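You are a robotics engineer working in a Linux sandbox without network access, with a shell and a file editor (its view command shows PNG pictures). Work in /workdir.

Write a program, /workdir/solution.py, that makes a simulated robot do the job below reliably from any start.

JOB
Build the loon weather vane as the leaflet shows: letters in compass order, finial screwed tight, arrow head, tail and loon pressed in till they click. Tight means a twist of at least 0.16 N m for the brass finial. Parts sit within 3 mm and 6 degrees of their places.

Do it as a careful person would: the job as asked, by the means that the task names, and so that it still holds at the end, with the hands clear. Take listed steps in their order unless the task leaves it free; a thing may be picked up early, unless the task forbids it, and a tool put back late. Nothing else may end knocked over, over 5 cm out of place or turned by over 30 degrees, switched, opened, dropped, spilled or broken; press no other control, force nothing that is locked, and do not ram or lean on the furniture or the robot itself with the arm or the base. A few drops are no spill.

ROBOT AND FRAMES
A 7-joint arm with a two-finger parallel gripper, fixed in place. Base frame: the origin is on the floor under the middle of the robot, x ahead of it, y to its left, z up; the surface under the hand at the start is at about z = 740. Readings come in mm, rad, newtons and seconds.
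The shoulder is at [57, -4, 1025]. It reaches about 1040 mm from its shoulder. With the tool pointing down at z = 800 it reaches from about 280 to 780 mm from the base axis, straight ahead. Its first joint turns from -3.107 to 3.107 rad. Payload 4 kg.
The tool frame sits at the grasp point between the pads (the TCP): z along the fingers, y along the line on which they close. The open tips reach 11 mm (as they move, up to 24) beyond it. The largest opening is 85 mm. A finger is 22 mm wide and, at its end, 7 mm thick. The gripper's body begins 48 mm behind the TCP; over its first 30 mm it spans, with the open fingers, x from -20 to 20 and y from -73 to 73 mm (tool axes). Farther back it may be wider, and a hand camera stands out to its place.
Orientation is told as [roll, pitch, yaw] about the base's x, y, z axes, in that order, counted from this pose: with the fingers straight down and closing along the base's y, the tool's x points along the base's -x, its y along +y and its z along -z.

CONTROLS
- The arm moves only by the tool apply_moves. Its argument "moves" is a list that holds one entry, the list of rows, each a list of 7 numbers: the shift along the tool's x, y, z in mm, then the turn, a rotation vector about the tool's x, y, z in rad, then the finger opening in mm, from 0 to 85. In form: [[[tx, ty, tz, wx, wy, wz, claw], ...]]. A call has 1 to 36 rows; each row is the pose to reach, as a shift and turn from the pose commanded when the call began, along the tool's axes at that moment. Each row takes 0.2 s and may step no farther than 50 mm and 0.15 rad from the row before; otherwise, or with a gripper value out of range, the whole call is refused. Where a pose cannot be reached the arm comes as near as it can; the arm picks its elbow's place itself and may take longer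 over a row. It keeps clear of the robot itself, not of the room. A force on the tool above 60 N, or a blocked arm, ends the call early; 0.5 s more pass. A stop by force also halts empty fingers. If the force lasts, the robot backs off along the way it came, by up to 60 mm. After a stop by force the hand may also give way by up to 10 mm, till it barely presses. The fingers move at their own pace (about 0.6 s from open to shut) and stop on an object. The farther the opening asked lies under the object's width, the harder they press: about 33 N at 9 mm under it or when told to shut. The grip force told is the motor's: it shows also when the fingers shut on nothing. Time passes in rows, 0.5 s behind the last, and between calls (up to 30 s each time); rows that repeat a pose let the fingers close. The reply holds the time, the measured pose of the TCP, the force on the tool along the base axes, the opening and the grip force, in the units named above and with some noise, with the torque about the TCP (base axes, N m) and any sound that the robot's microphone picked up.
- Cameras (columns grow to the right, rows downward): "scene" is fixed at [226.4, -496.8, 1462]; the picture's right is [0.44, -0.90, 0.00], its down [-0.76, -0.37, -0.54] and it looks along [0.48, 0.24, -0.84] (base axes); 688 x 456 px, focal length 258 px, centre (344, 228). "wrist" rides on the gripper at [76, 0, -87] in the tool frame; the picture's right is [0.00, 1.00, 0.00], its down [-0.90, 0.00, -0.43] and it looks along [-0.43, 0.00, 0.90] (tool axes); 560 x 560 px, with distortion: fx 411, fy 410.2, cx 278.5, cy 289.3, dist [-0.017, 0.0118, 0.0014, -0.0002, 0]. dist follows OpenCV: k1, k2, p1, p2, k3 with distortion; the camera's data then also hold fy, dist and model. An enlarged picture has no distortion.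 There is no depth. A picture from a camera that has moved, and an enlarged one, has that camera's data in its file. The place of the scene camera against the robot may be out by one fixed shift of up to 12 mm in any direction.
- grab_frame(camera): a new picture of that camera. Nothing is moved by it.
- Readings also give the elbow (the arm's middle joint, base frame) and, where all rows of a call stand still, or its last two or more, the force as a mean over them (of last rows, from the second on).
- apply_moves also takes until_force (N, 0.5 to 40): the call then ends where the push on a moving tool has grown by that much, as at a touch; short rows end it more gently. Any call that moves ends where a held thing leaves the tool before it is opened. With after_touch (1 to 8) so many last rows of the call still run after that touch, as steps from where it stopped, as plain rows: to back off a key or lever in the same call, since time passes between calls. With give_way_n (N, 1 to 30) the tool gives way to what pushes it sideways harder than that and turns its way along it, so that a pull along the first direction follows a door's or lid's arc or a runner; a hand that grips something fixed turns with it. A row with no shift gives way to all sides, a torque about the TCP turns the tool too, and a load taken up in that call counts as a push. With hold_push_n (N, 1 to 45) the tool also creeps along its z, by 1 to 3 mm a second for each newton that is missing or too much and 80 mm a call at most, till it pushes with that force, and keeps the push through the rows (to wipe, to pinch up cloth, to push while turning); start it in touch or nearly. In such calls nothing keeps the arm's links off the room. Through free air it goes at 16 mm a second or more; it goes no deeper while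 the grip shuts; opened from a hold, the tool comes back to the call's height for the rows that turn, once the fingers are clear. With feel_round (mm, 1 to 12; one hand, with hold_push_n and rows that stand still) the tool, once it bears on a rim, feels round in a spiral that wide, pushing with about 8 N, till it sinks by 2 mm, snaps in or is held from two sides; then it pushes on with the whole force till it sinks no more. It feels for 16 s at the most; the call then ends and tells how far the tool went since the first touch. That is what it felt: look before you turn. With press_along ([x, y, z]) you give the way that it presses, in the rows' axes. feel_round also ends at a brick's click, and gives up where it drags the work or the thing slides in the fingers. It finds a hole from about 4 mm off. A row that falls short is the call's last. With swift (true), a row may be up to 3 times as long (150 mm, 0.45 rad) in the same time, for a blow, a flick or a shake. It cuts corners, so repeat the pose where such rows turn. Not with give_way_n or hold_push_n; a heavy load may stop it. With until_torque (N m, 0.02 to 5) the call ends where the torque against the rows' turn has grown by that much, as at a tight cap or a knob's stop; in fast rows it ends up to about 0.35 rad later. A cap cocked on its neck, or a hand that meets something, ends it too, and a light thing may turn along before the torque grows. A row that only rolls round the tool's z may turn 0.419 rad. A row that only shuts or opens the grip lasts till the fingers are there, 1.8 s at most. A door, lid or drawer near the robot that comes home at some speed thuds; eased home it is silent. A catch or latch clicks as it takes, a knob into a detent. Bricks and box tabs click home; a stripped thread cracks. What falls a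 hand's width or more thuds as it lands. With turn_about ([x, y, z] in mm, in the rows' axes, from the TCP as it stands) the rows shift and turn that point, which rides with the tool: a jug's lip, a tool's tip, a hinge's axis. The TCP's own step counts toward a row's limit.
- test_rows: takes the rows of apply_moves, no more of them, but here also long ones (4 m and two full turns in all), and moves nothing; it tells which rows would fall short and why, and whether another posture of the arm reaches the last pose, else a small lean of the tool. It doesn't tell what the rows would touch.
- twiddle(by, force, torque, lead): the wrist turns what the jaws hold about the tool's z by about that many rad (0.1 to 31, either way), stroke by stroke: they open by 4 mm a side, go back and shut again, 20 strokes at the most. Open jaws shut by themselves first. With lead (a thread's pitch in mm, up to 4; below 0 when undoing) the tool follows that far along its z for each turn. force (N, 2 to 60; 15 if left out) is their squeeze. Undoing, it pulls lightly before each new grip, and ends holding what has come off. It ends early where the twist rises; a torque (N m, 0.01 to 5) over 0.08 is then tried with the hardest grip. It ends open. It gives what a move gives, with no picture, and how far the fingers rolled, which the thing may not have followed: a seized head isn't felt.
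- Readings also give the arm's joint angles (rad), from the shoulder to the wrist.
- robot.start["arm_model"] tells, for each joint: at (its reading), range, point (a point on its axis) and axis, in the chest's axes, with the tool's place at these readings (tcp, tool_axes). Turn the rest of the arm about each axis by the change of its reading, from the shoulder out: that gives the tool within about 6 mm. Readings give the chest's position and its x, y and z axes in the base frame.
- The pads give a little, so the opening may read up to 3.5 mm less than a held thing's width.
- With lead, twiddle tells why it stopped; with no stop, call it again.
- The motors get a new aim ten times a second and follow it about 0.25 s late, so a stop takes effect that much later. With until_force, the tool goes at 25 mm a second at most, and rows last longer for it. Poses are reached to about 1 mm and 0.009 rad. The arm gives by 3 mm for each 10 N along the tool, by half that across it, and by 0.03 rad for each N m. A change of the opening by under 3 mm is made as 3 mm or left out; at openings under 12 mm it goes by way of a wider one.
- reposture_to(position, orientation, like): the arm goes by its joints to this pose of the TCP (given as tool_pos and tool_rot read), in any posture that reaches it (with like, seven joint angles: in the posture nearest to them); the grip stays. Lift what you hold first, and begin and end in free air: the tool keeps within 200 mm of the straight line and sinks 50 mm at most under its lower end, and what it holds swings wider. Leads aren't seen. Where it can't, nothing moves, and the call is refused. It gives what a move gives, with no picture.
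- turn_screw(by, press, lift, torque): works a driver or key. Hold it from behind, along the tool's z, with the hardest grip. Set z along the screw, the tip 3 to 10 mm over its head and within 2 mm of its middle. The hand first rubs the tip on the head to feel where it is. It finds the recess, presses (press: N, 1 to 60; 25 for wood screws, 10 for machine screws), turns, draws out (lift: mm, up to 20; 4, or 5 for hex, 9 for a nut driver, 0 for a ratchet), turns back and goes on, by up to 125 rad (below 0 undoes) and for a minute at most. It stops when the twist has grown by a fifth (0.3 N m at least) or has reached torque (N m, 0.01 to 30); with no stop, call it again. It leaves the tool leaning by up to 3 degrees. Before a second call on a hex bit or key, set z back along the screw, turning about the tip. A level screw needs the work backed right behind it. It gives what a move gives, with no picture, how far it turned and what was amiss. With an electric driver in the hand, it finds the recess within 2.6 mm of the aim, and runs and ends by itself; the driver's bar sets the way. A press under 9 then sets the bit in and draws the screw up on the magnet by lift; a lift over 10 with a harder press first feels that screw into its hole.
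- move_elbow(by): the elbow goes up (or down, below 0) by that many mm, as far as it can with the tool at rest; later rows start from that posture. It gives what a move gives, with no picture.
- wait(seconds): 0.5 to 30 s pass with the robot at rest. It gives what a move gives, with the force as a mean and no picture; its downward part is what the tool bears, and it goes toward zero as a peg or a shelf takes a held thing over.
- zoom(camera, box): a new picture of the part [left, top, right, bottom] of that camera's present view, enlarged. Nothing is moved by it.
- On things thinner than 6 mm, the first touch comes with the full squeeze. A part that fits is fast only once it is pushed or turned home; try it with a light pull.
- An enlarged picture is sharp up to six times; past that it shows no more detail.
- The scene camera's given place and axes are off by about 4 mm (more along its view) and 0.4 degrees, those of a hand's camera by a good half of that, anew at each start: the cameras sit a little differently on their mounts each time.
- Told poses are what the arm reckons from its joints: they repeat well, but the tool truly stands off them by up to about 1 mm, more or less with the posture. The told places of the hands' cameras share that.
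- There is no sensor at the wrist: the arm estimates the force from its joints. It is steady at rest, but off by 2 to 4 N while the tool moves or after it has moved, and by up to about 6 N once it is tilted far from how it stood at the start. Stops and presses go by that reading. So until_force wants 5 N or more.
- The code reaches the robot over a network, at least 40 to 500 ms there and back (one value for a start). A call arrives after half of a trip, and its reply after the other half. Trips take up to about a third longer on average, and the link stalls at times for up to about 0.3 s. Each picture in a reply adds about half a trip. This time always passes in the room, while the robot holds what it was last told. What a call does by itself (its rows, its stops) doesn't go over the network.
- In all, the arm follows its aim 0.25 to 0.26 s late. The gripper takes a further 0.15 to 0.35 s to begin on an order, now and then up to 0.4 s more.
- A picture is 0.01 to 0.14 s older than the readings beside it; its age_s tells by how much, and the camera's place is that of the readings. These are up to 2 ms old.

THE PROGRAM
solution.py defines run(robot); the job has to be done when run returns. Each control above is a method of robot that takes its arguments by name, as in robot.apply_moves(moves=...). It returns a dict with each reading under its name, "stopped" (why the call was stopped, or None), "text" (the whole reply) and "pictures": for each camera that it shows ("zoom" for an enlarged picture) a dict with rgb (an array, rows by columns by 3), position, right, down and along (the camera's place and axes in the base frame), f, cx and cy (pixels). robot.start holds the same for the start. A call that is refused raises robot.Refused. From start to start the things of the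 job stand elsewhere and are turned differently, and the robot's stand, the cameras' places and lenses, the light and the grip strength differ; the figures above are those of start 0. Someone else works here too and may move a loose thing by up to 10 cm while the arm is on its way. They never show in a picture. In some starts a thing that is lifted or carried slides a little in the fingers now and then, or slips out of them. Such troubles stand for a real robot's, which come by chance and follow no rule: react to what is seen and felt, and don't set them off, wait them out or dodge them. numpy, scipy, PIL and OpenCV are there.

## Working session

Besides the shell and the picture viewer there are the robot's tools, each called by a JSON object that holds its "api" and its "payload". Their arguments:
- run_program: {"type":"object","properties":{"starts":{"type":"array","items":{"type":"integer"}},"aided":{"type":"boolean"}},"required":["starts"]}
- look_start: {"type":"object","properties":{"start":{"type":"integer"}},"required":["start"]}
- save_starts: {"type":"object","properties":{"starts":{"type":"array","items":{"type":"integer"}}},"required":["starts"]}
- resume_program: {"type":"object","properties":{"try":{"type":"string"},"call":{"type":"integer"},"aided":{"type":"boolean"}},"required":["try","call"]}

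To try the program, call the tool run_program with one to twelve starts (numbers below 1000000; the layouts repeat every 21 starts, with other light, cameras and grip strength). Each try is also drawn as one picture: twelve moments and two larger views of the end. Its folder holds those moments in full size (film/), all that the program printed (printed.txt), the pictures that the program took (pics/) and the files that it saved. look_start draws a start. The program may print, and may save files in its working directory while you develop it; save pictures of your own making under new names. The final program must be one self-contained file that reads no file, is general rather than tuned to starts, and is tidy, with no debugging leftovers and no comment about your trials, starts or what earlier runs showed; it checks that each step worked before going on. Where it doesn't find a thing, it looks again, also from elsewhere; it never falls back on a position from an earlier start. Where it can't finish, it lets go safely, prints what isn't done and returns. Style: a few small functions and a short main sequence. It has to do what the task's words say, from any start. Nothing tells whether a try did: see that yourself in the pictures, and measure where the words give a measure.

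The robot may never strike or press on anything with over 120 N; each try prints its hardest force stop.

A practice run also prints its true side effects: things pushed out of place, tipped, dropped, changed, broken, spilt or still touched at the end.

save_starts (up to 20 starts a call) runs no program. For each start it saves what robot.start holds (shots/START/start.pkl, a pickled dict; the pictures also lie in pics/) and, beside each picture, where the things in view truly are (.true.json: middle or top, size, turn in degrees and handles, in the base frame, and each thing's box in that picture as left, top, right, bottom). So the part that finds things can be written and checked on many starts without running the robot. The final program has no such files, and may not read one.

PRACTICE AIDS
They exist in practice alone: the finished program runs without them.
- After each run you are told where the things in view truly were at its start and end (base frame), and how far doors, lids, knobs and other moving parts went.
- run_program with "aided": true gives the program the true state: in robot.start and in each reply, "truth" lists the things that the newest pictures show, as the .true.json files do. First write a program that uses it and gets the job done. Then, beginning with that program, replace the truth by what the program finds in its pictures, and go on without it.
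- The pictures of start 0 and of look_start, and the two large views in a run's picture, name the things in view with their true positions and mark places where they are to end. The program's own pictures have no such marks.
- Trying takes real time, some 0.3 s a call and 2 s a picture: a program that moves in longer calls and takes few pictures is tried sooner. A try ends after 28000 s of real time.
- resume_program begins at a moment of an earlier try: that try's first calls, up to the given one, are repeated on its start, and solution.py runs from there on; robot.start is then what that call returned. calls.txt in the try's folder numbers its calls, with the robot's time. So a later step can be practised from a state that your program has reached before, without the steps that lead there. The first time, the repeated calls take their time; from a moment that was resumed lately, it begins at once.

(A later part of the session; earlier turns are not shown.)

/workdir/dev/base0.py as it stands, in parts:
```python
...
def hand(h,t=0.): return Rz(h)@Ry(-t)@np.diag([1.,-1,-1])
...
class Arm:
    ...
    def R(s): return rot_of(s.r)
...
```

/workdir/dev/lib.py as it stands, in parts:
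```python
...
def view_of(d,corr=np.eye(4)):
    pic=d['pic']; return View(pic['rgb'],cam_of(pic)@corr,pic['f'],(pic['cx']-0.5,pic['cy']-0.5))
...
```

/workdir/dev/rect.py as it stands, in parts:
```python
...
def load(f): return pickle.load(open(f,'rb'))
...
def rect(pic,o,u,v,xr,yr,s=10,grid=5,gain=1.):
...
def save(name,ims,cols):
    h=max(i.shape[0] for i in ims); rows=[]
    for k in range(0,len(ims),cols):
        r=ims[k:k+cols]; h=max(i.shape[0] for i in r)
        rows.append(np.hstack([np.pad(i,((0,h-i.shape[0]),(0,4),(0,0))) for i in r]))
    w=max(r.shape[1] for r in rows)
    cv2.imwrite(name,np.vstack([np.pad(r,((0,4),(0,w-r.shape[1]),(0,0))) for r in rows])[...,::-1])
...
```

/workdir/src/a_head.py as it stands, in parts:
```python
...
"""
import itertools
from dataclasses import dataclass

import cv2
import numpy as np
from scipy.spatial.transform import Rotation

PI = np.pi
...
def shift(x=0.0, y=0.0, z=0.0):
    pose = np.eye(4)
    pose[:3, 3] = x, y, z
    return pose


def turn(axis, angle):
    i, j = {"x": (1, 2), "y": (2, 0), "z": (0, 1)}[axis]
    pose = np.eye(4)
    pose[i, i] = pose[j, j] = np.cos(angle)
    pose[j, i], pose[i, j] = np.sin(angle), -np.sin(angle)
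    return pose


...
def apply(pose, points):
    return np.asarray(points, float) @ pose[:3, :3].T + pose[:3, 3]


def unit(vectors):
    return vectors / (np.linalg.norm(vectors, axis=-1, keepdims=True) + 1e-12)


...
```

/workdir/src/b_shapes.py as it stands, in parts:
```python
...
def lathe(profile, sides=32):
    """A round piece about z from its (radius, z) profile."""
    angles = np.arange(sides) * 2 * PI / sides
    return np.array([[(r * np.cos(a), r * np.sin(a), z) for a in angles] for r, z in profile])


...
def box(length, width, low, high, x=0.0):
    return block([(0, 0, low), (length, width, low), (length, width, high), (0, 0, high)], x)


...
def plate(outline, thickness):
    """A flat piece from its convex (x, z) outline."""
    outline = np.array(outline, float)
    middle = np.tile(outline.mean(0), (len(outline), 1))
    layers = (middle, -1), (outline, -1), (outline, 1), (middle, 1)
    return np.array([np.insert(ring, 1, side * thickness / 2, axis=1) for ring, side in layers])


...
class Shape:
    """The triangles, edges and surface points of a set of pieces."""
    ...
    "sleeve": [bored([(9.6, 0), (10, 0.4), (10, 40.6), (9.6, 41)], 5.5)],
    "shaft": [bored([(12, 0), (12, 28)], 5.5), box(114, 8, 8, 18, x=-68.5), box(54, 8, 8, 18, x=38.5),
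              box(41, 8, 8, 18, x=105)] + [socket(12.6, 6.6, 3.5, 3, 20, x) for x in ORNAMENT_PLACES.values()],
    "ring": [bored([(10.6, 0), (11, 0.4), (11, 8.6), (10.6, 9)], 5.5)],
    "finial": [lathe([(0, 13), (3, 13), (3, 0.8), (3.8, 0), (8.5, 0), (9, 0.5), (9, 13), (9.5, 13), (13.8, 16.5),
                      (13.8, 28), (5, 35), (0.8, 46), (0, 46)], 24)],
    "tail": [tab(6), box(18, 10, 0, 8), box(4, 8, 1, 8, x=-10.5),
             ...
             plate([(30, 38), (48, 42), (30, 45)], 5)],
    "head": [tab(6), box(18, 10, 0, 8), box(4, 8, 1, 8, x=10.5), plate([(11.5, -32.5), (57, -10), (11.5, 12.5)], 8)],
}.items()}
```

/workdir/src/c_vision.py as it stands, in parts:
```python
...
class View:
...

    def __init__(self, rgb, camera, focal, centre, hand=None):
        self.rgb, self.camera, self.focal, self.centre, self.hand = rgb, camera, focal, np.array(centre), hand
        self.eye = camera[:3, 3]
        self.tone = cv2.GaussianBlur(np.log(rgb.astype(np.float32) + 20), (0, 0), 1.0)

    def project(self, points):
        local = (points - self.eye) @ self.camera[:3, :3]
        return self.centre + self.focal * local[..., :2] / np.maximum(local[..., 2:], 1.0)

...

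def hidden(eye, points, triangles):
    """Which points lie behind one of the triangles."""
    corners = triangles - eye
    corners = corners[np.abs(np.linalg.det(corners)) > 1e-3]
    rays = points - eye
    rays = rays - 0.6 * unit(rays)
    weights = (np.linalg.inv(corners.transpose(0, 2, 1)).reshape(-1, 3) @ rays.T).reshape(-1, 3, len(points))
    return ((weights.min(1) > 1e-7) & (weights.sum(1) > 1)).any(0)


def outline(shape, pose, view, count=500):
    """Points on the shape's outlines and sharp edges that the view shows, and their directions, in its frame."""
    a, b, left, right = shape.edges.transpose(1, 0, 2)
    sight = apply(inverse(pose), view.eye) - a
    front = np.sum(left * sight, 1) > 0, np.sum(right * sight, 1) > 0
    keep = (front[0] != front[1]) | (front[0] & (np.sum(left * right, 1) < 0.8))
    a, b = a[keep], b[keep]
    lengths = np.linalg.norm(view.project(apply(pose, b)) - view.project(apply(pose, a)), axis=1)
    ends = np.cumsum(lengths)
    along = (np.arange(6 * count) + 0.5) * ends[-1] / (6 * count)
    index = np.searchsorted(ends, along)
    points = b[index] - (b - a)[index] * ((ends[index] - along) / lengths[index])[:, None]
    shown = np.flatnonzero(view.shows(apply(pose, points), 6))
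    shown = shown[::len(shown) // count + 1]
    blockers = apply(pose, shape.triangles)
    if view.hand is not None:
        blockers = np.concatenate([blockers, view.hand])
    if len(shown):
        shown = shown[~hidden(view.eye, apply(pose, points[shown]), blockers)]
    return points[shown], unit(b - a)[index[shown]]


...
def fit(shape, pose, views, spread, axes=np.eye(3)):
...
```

View /workdir/v/m.png

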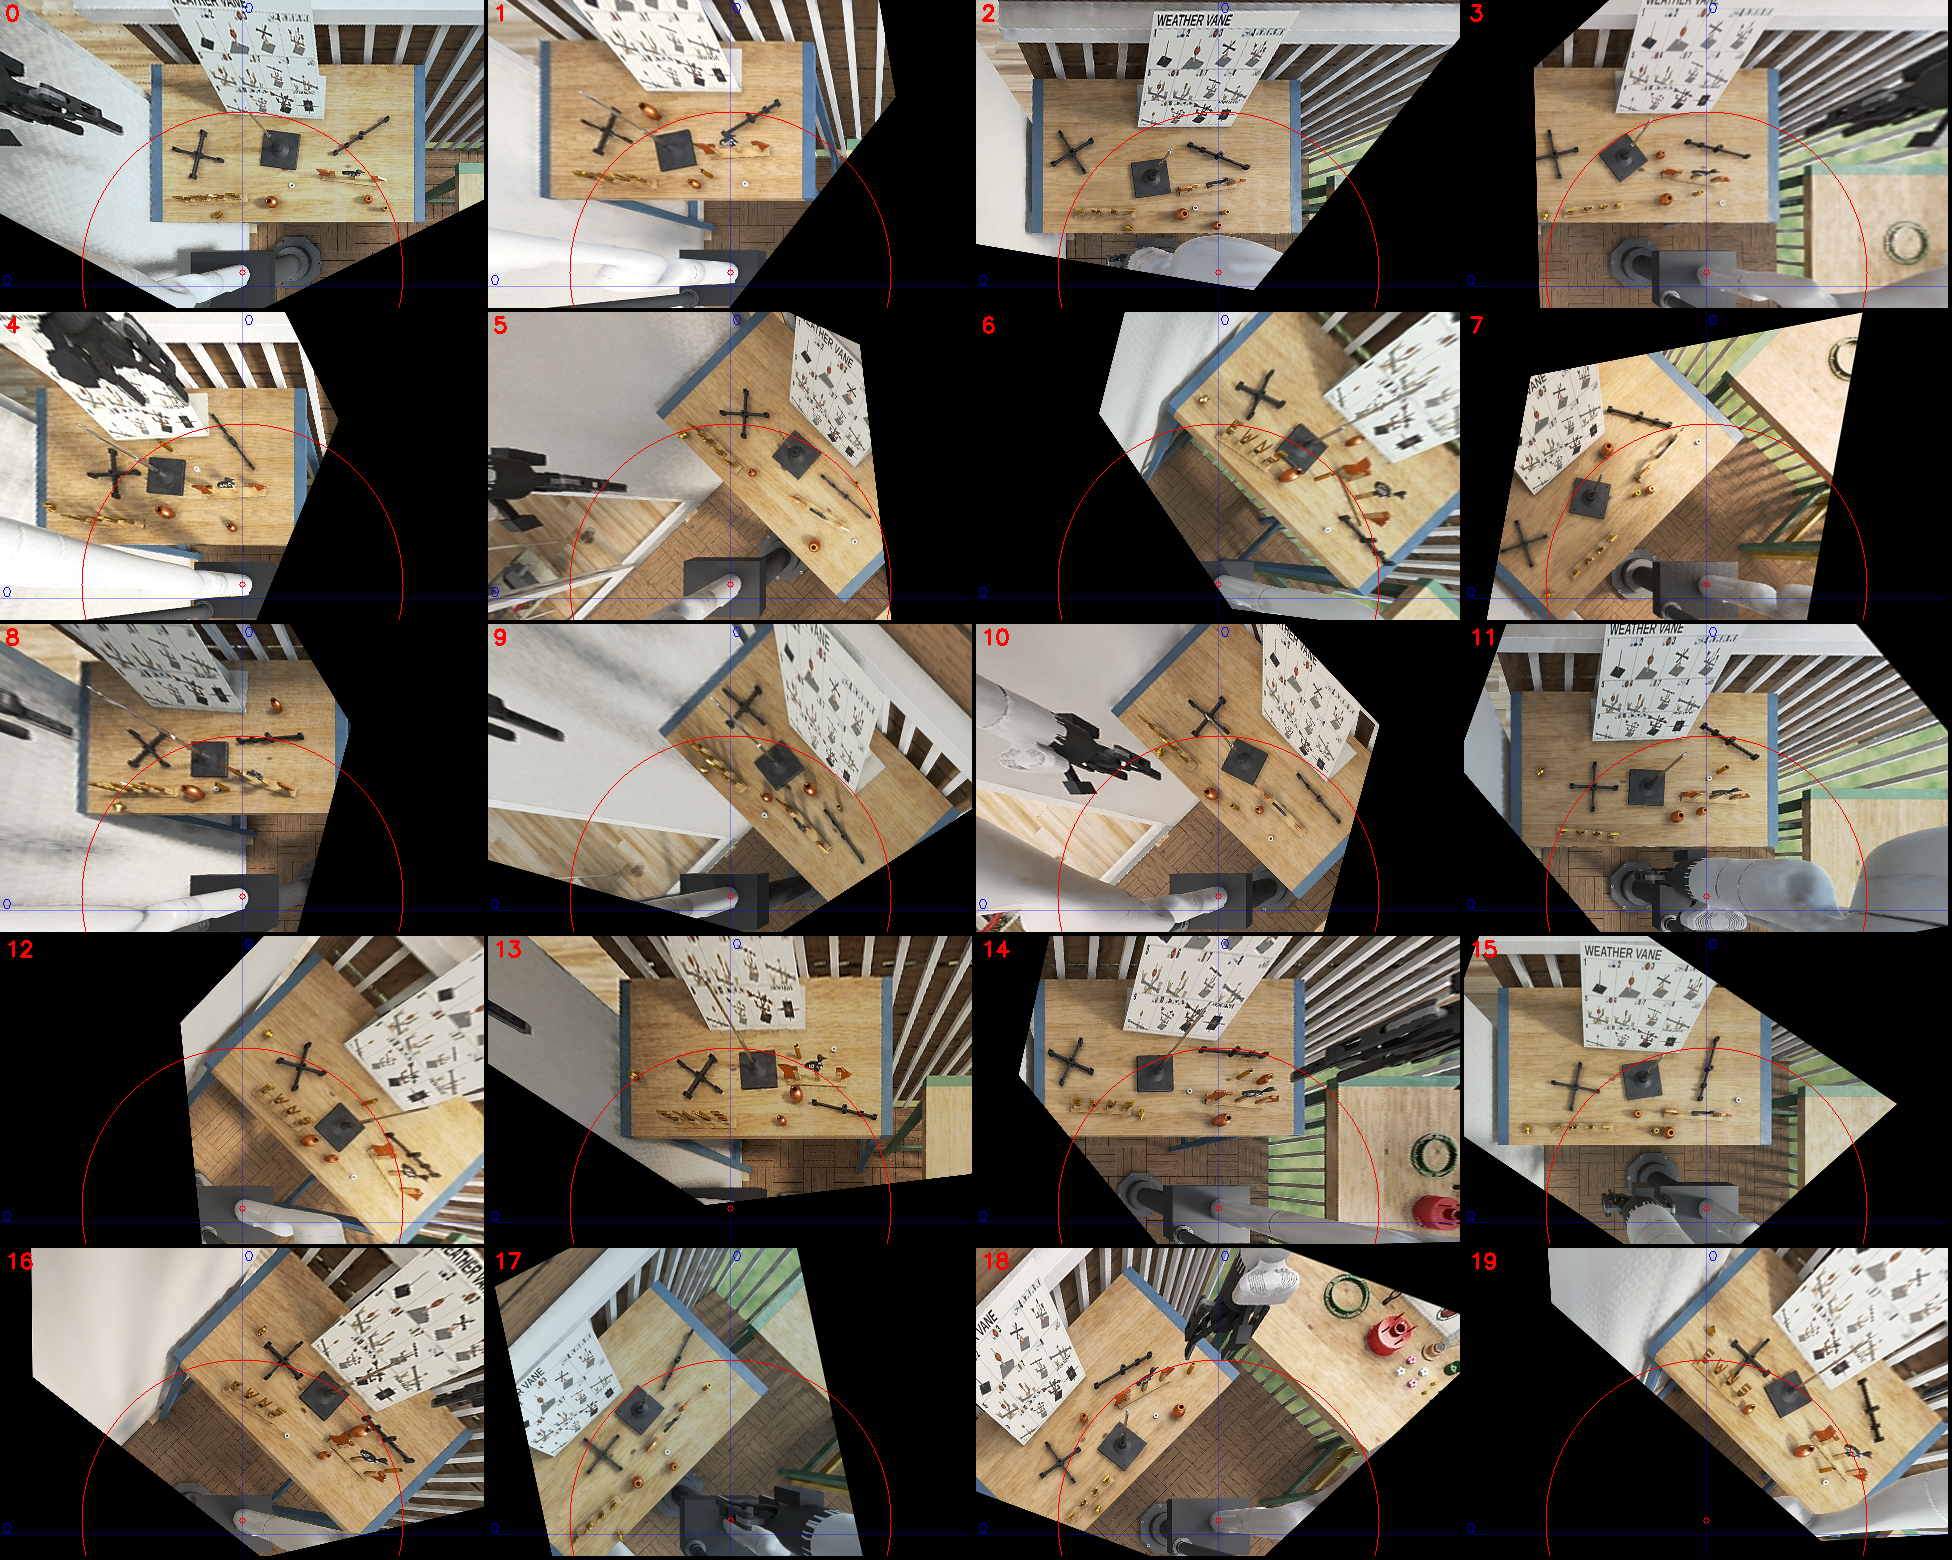

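```bash
cd /workdir/dev && cat > hand.py <<'EOF'
from lib import *
ims=[]
for k in range(4):
    d=load(f'../runs/006_start0/hand{k}.pkl'); R=d['R']; p=d['p']; pic=d['pic']
    e=R.T@(pic['position']-p); print(k,e,unit(e))
    u=R[:,0] if abs(e[1])>abs(e[0]) else R[:,1]
    ims.append(rect(pic,p,u,-R[:,2],(-110,120),(-30,230),s=3.6,grid=10,gain=2.2))
save('../v/m.png',ims,2)
for st in range(20):
    s=load(f'../shots/{st}/start.pkl'); print(s['chest position'],s['tool_pos'],s['joint angles'],np.round(s['tool_rot'],2))
EOF
python hand.py
```

```text
0 [ 350.205 -155.189 -362.786] [ 0.664 -0.294 -0.688]
1 [ 154.27   350.993 -362.709] [ 0.292  0.665 -0.687]
2 [-350.407  155.651 -362.4  ] [-0.664  0.295 -0.687]
3 [-153.984 -351.364 -361.749] [-0.292 -0.666 -0.686]
[-0.2, 0.1, 1024.8] [470.9, 70.8, 1094.6] [-0.621, 0.606, -1.449, 1.386, 0.602, 1.653, 2.398] [0. 0. 0.]
[0.0, 0.0, 1024.7] [271.8, 350.3, 1092.8] [0.977, 0.234, -0.061, 1.44, 0.014, 1.468, 2.103] [0. 0. 0.]
[0.1, -0.1, 1025.0] [171.0, 427.0, 1043.7] [1.33, 0.325, 0.021, 1.471, -0.007, 1.346, 1.834] [0. 0. 0.]
[0.0, -0.1, 1024.9] [468.8, 23.0, 1091.3] [-0.761, 0.597, -1.461, 1.417, 0.593, 1.637, 2.508] [0. 0. 0.]
[0.0, 0.0, 1024.8] [437.8, -100.1, 1135.4] [0.164, 0.188, 0.545, 1.382, -0.098, 1.595, -2.772] [0. 0. 0.]
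[0.0, 0.1, 1024.8] [448.6, 102.8, 1064.3] [-0.52, 0.436, -1.168, 1.518, 0.401, 1.45, 2.482] [0. 0. 0.]
[0.1, 0.2, 1024.9] [285.5, -386.4, 1074.3] [-0.862, 0.326, 0.262, 1.377, -0.08, 1.447, -2.019] [-0.  0.  0.]
[0.0, -0.1, 1024.8] [30.7, 438.3, 1086.9] [1.642, 0.305, 0.012, 1.36, -0.003, 1.477, 1.51] [ 0.  0. -0.]
[0.1, 0.1, 1024.8] [459.2, -28.0, 1080.0] [0.885, 0.586, 1.642, 1.536, -0.588, 1.639, -2.414] [ 0. -0.  0.]
[-0.1, 0.1, 1024.9] [459.7, -9.2, 1069.0] [0.932, 0.574, 1.607, 1.567, -0.576, 1.595, -2.473] [0. 0. 0.]
[-0.2, 0.1, 1024.9] [447.7, 3.6, 1039.6] [-0.887, 0.644, -1.532, 1.621, 0.646, 1.508, 2.459] [0. 0. 0.]
[0.1, 0.0, 1024.8] [195.1, 416.5, 1059.5] [1.241, 0.311, -0.019, 1.44, 0.007, 1.391, 1.881] [0. 0. 0.]
[0.1, 0.0, 1024.8] [131.6, -352.7, 1106.9] [-1.361, 0.11, 0.014, 1.546, -0.002, 1.485, -1.765] [-0.  0.  0.]
[0.1, -0.1, 1024.9] [406.9, 139.4, 1071.1] [-0.194, 0.218, -0.712, 1.588, 0.145, 1.391, 2.606] [-0.  0. -0.]
[-0.1, -0.1, 1025.0] [411.4, 171.0, 1062.9] [-0.11, 0.274, -0.733, 1.56, 0.185, 1.381, 2.498] [ 0.  0. -0.]
[-0.0, 0.1, 1024.7] [247.6, 414.6, 1049.3] [1.147, 0.354, 0.005, 1.41, -0.002, 1.375, 2.0] [0. 0. 0.]
[-0.0, -0.0, 1024.6] [401.0, -225.4, 1112.1] [-0.218, 0.234, 0.49, 1.4, -0.108, 1.534, -2.44] [0. 0. 0.]
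[0.0, -0.1, 1024.8] [285.3, 244.6, 1115.2] [0.822, 0.045, -0.002, 1.59, 0.0, 1.506, 2.318] [ 0.  0. -0.]
[-0.2, 0.1, 1024.7] [483.2, 247.6, 1055.4] [0.288, 0.473, -0.405, 1.251, 0.182, 1.452, 2.468] [0. 0. 0.]
[-0.1, 0.0, 1024.7] [343.0, -306.0, 1095.4] [-0.82, 0.25, 0.009, 1.408, 0.0, 1.484, -2.316] [ 0.  0. -0.]
```

View /workdir/v/m.png

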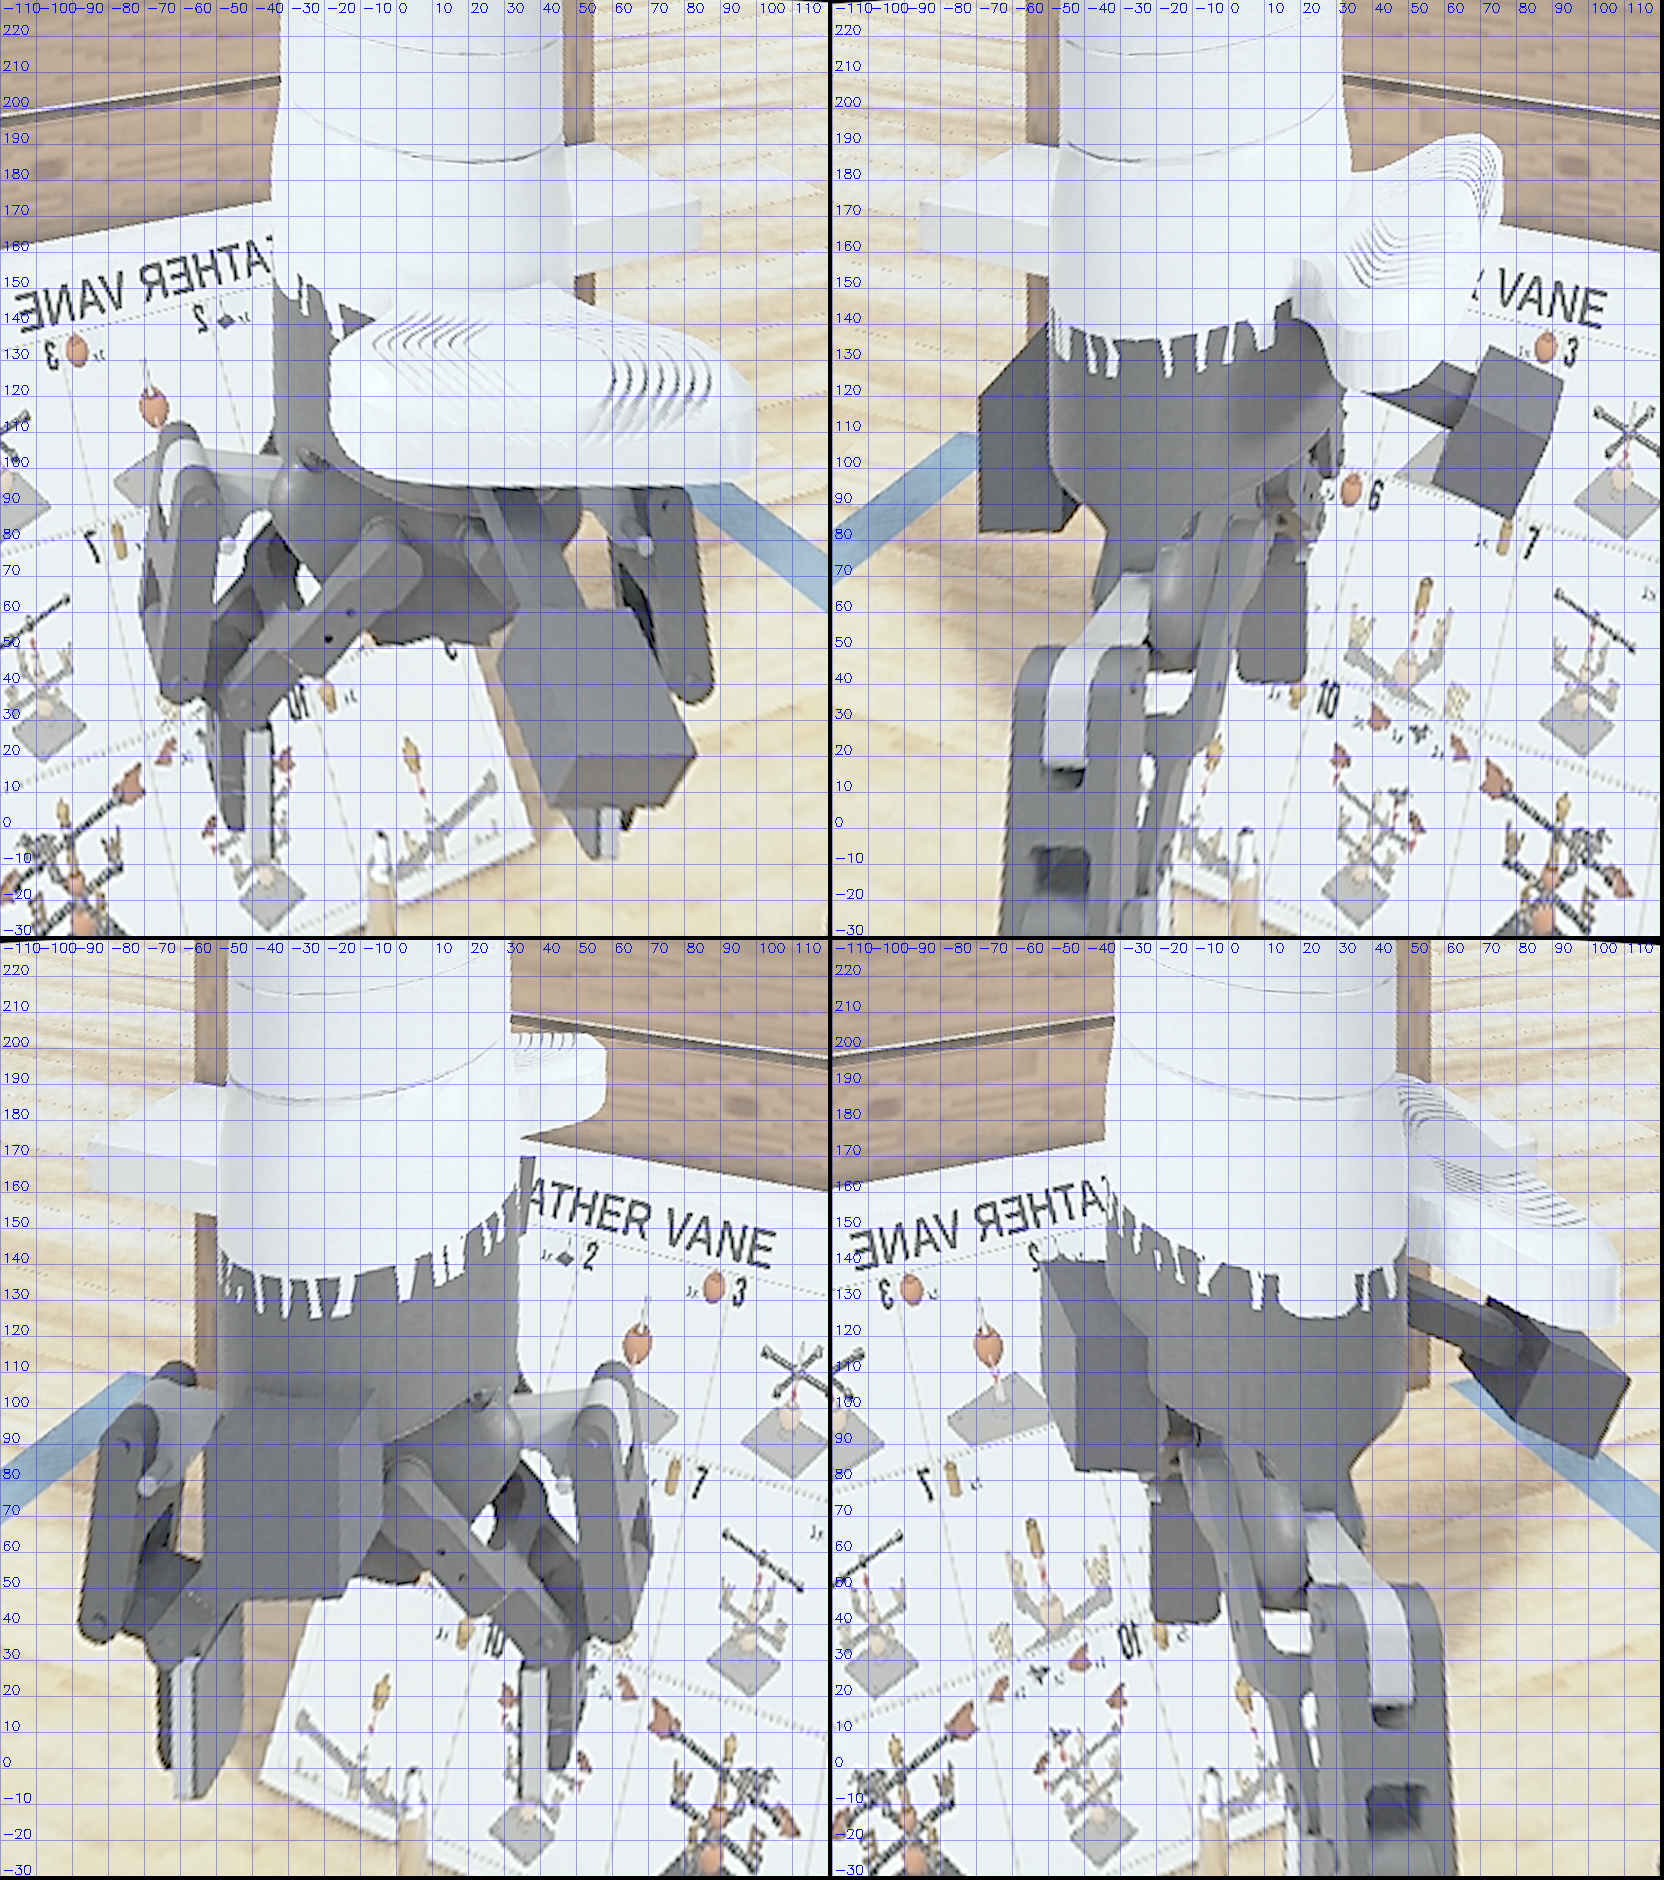

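```bash
cd /workdir && python - <<'EOF'
import re
s=open('src/a_head.py').read()
s=s.replace('''import itertools
from dataclasses import dataclass

import cv2
import numpy as np
from scipy.spatial.transform import Rotation
''','''import functools
import itertools
from dataclasses import dataclass

import cv2
import numpy as np
from scipy.spatial import ConvexHull
from scipy.spatial.transform import Rotation
''')
open('src/a_head.py','w').write(s)
s=open('src/b_shapes.py').read()
s=s.replace("box(114, 8, 8, 18, x=-68.5), box(54, 8, 8, 18, x=38.5),\n              box(41, 8, 8, 18, x=105)]","box(114, 8, 5, 15, x=-68.5), box(54, 8, 5, 15, x=38.5),\n              box(41, 8, 5, 15, x=105)]")
s=s.replace("[(0, 13), (3, 13), (3, 0.8), (3.8, 0), (8.5, 0), (9, 0.5), (9, 13), (9.5, 13), (13.8, 16.5),\n                      (13.8, 28), (5, 35), (0.8, 46), (0, 46)]","[(0, 13), (3, 13), (3, 0.8), (3.8, 0), (8.5, 0), (9, 0.5), (9, 12), (9.5, 12), (13.8, 15.5),\n                      (13.8, 27), (5, 34), (0.8, 46), (0, 46)]")
s=s.rstrip('\n')
s=s.replace('''(11.5, 12.5)], 8)],
}.items()}''','''(11.5, 12.5)], 8)],
    "letter stand": [box(70, 44, -24, -14), box(24, 20, -14, 0)],
    "ornament stand": [box(100, 44, -46, -36), box(21, 15, -36, 0)],
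}.items()}
''')
open('src/b_shapes.py','w').write(s+'\n')
s=open('src/c_vision.py').read()
s=s.replace('''    def __init__(self, rgb, camera, focal, centre, hand=None):
        self.rgb, self.camera, self.focal, self.centre, self.hand = rgb, camera, focal, np.array(centre), hand
        self.eye = camera[:3, 3]
''','''    def __init__(self, rgb, camera, focal, centre):
        self.rgb, self.camera, self.focal, self.centre = rgb, camera, focal, np.array(centre)
        self.eye = camera[:3, 3]
        self.screens = np.empty((0, 3, 3))
''')
s=s.replace('''def hidden(eye, points, triangles):
    """Which points lie behind one of the triangles."""
    corners = triangles - eye
    corners = corners[np.abs(np.linalg.det(corners)) > 1e-3]
    rays = points - eye
''','''def hidden(view, points, triangles):
    """Which points lie behind one of the triangles."""
    pixels, spots = view.project(triangles), view.project(points)
    corners = triangles[np.all((pixels.max(1) > spots.min(0)) & (pixels.min(1) < spots.max(0)), axis=1)] - view.eye
    corners = corners[np.abs(np.linalg.det(corners)) > 1e-3]
    rays = points - view.eye
''')
s=s.replace('''    blockers = apply(pose, shape.triangles)
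    if view.hand is not None:
        blockers = np.concatenate([blockers, view.hand])
    if len(shown):
        shown = shown[~hidden(view.eye, apply(pose, points[shown]), blockers)]
''','''    if len(shown):
        screens = np.concatenate([apply(pose, shape.triangles), view.screens])
        shown = shown[~hidden(view, apply(pose, points[shown]), screens)]
''')
open('src/c_vision.py','w').write(s)
EOF
cat > src/d_hand.py <<'EOF'
# ---------------------------------------------------------------- the robot's build

SHOULDER = np.array([60.0, 0.0, 1025.0])
UPPER_ARM, FOREARM, WRIST = 420.8, 314.3, 309.5
EASY_REACH = 728.0
JOINT_RANGES = np.array([(-2.9, 2.9), (-1.0, 2.1), (0.1, 2.48), (-2.7, 2.7), (0.3, 2.0), (-2.95, 2.95)])
WIDEST = 85.0


def aimed(heading, lean):
    """The tool with its camera towards heading and its fingers leaning that way from straight down."""
    return turn("z", heading) @ turn("y", -lean) @ turn("x", PI)


def azimuth(point):
    return np.arctan2(point[1] - SHOULDER[1], point[0] - SHOULDER[0])


def joints_for(pose):
    """The angles of all joints but the third, which stays at zero so that the elbow is up."""
    wrist = apply(pose, (0, 0, -WRIST)) - SHOULDER
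    bend = np.arccos(np.clip((wrist @ wrist - UPPER_ARM ** 2 - FOREARM ** 2) / (2 * UPPER_ARM * FOREARM), -1, 1))
    swing = np.arctan2(wrist[1], wrist[0])
    slope = np.arctan2(np.hypot(*wrist[:2]), wrist[2])
    slope -= np.arctan2(FOREARM * np.sin(bend), UPPER_ARM + FOREARM * np.cos(bend))
    rest = turn("y", -slope - bend) @ turn("z", -swing) @ pose @ turn("z", PI)
    return np.array([swing, slope, bend, -np.arctan2(rest[1, 2], rest[0, 2]), np.arccos(np.clip(rest[2, 2], -1, 1)),
                     -np.arctan2(rest[2, 1], -rest[2, 0])])


def links_at(joints):
    """The poses of the elbow, the wrist and the tool."""
    elbow = shift(*SHOULDER) @ turn("z", joints[0]) @ turn("y", joints[1]) @ shift(z=UPPER_ARM)
    wrist = elbow @ turn("y", joints[2]) @ shift(z=FOREARM)
    return elbow, wrist, wrist @ turn("z", -joints[3]) @ turn("y", joints[4]) @ turn("z", PI - joints[5]) @ shift(z=WRIST)


def leeway(pose):
    """How far the joints stay from the ends of their ranges; below zero where the pose is out of reach."""
    joints = joints_for(pose)
    return np.minimum(joints - JOINT_RANGES[:, 0], JOINT_RANGES[:, 1] - joints).min()


def tip_at(opening):
    """How far the fingertips, which swing on links, reach beyond the tool's origin."""
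    return np.sqrt(57.5 ** 2 - (opening / 2 - 6) ** 2) - 33.5


class Bodies:
    """Convex bodies, each given by points on it."""

    def __init__(self, groups):
        hulls = [ConvexHull(points) for points in groups]
        planes = [np.unique(hull.equations.round(4), axis=0) for hull in hulls]
        self.groups, self.planes = groups, np.concatenate(planes).astype(np.float32)
        self.firsts = np.cumsum([0] + [len(p) for p in planes[:-1]])
        self.triangles = np.concatenate([hull.points[hull.simplices] for hull in hulls])
        self.corners = np.concatenate([hull.points[hull.vertices] for hull in hulls])

    def distance(self, points, most=30.0):
        near = np.all((points > self.corners.min(0) - most) & (points < self.corners.max(0) + most), axis=1)
        heights = self.planes[:, :3] @ points[near].T.astype(np.float32) + self.planes[:, 3:]
        return min(heights[a:b].max(0).min(initial=most) for a, b in zip(self.firsts, [*self.firsts[1:], None]))


def corners_of(xs, ys, zs):
    return np.array(list(itertools.product(xs, ys, zs)), float)


@functools.lru_cache(maxsize=None)
def hand_at(opening):
    y, tip = opening / 2, tip_at(opening)
    finger = [corners_of((-11, 11), (y, y + 7.5), (tip - 37.5, tip)),
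              corners_of((-8, 8), (y + 6, y + 13), (tip - 40, tip - 8)),
              np.r_[corners_of((-14, 14), (y + 1, y + 14), (tip - 39,)), corners_of((-14, 14), (y + 32,), (tip - 48,)),
                    corners_of((-20, 20), (7, 20), (-80,)), corners_of((-14, 14), (69,), (tip - 82, tip - 106))]]
    palm = np.r_[corners_of((-20, 20), (-30, 30), (-62,)), lathe([(40, -95), (40, -140)], 8).reshape(-1, 3)]
    camera = apply(shift(76, 0, -87) @ turn("y", -0.446), corners_of((-15, 15), (-15, 15), (-32, 1)))
    return Bodies(finger + [points * (1, -1, 1) for points in finger] + [
        palm, camera, corners_of((0, 72), (-8, 8), (-126, -102)), corners_of((-60, 0), (-18, 18), (-130, -80)),
        corners_of((0, 76), (-47, 47), (-175, -138)), lathe([(49, -135), (49, -360)], 8).reshape(-1, 3)])


def finger_pads(opening):
    """The two pads, each a rubber face on a metal plate, for finding the camera's place on the hand."""
    arc, tip = np.linspace(0, PI / 2, 6), tip_at(opening)
    side = np.r_[[(11, tip - 37.5)], np.c_[6.2 + 4.8 * np.cos(arc), tip - 4.8 + 4.8 * np.sin(arc)]]
    return Shape([plate(np.r_[side, side[::-1] * (-1, 1)], thickness) + (0, way * (opening / 2 + y), 0)
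                  for way in (-1, 1) for thickness, y in ((1.5, 0.75), (5, 4))])


EOF
cat > dev/hand2.py <<'EOF'
from lib import *
ims=[]
H=hand_at(85.)
for k in range(4):
    d=load(f'../runs/006_start0/hand{k}.pkl'); T=np.eye(4); T[:3,:3]=d['R']; T[:3,3]=d['p']; v=view_of(d)
    P,q=fit(finger_pads(85),T,[v],[14,14,0,0,0,0]); print((P-T)[:3,3],q)
    if k==0: off=(P-T)[:3,3]
    P=shift(*off)@T
    im=np.ascontiguousarray((255*(v.rgb/255.)**(1/1.8)).astype(np.uint8))
    for g in H.groups:
        px=v.project(apply(P,g)).astype(np.float32); cv2.polylines(im,[cv2.convexHull(px).astype(np.int32)],True,(0,255,0),1)
    ims.append(im)
save('../v/m.png',ims,2)
print([round(tip_at(g),1) for g in (0,10,20,50,85)])
EOF
cd dev && python hand2.py
```

```text
[  1.006 -13.281   0.   ] 0.3983516483516483
[ 7.892 14.7    0.   ] 0.5068870523415978
[ 6.445 15.212 -0.   ] 0.7005494505494505
[ 8.864 15.476  0.   ] 0.5331491712707183
[np.float64(23.7), np.float64(24.0), np.float64(23.9), np.float64(20.8), np.float64(10.9)]
```

View /workdir/v/m.png

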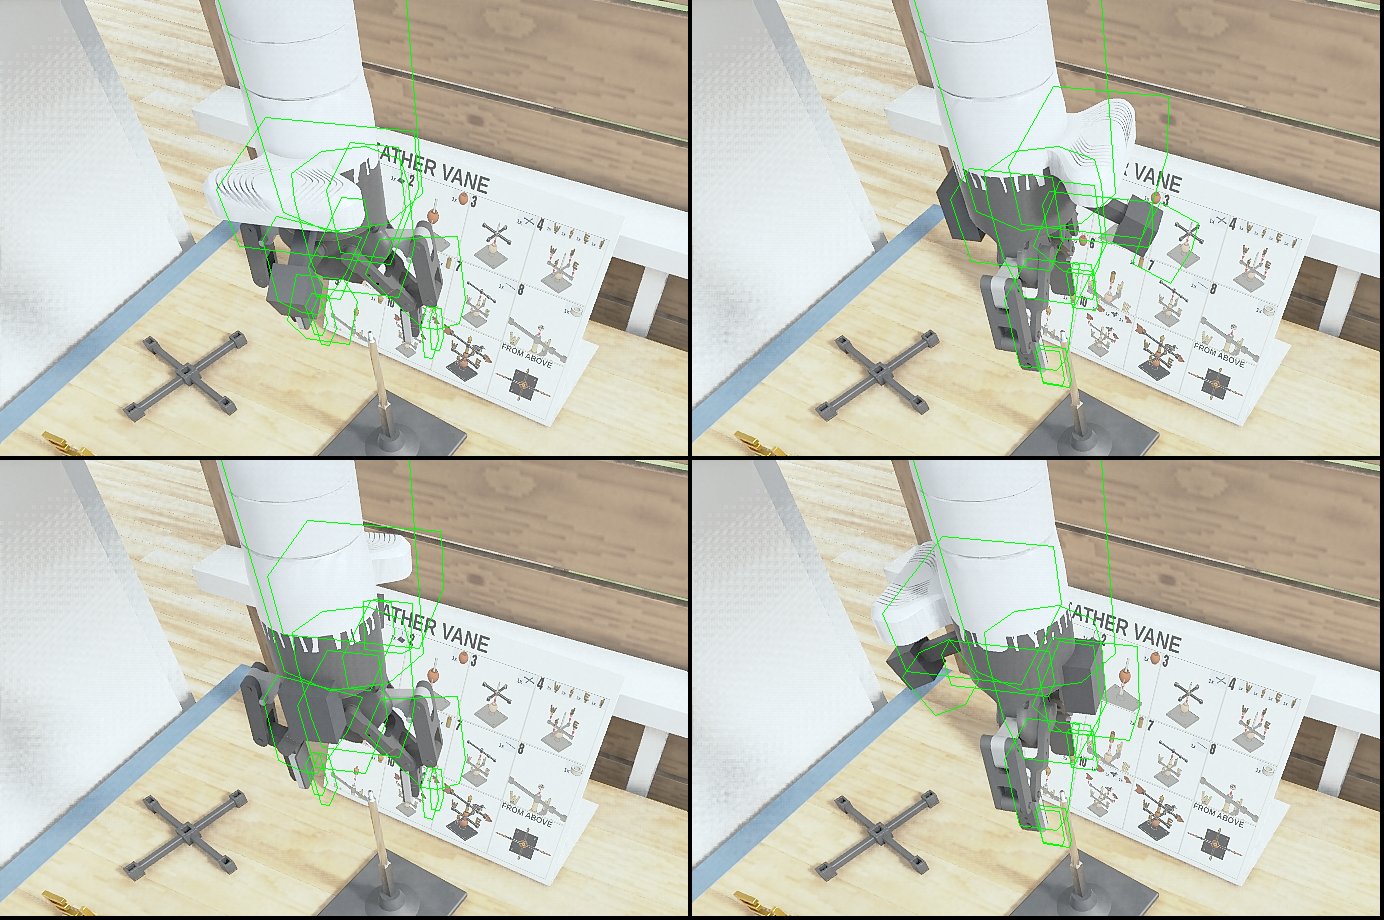

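```bash
cd /workdir/dev && cat > hand2.py <<'EOF'
from lib import *
ims=[]
H=hand_at(85.)
for k in range(4):
    d=load(f'../runs/006_start0/hand{k}.pkl'); T=np.eye(4); T[:3,:3]=d['R']; T[:3,3]=d['p']; v=view_of(d)
    P=shift(7.5,15.2,0)@T
    P,q=fit(finger_pads(85),P,[v],[3,3,3,0,0,0]); print((P-T)[:3,3],q)
    im=np.ascontiguousarray(cv2.resize((255*(v.rgb/255.)**(1/1.8)).astype(np.uint8),None,fx=2,fy=2,interpolation=cv2.INTER_CUBIC))
    for g in H.groups:
        px=2*v.project(apply(P,g)).astype(np.float32); cv2.polylines(im,[cv2.convexHull(px).astype(np.int32)],True,(0,255,0),1)
    ims.append(im[60:780,330:1050])
save('../v/m.png',ims,2)
EOF
python hand2.py
```

```text
[ 7.672 16.483 -2.291] 0.43131868131868134
[ 4.857 12.091  2.84 ] 0.4931129476584022
[ 8.359 17.127 -3.807] 0.7664835164835165
[ 5.418 12.531  4.122] 0.5331491712707183
```

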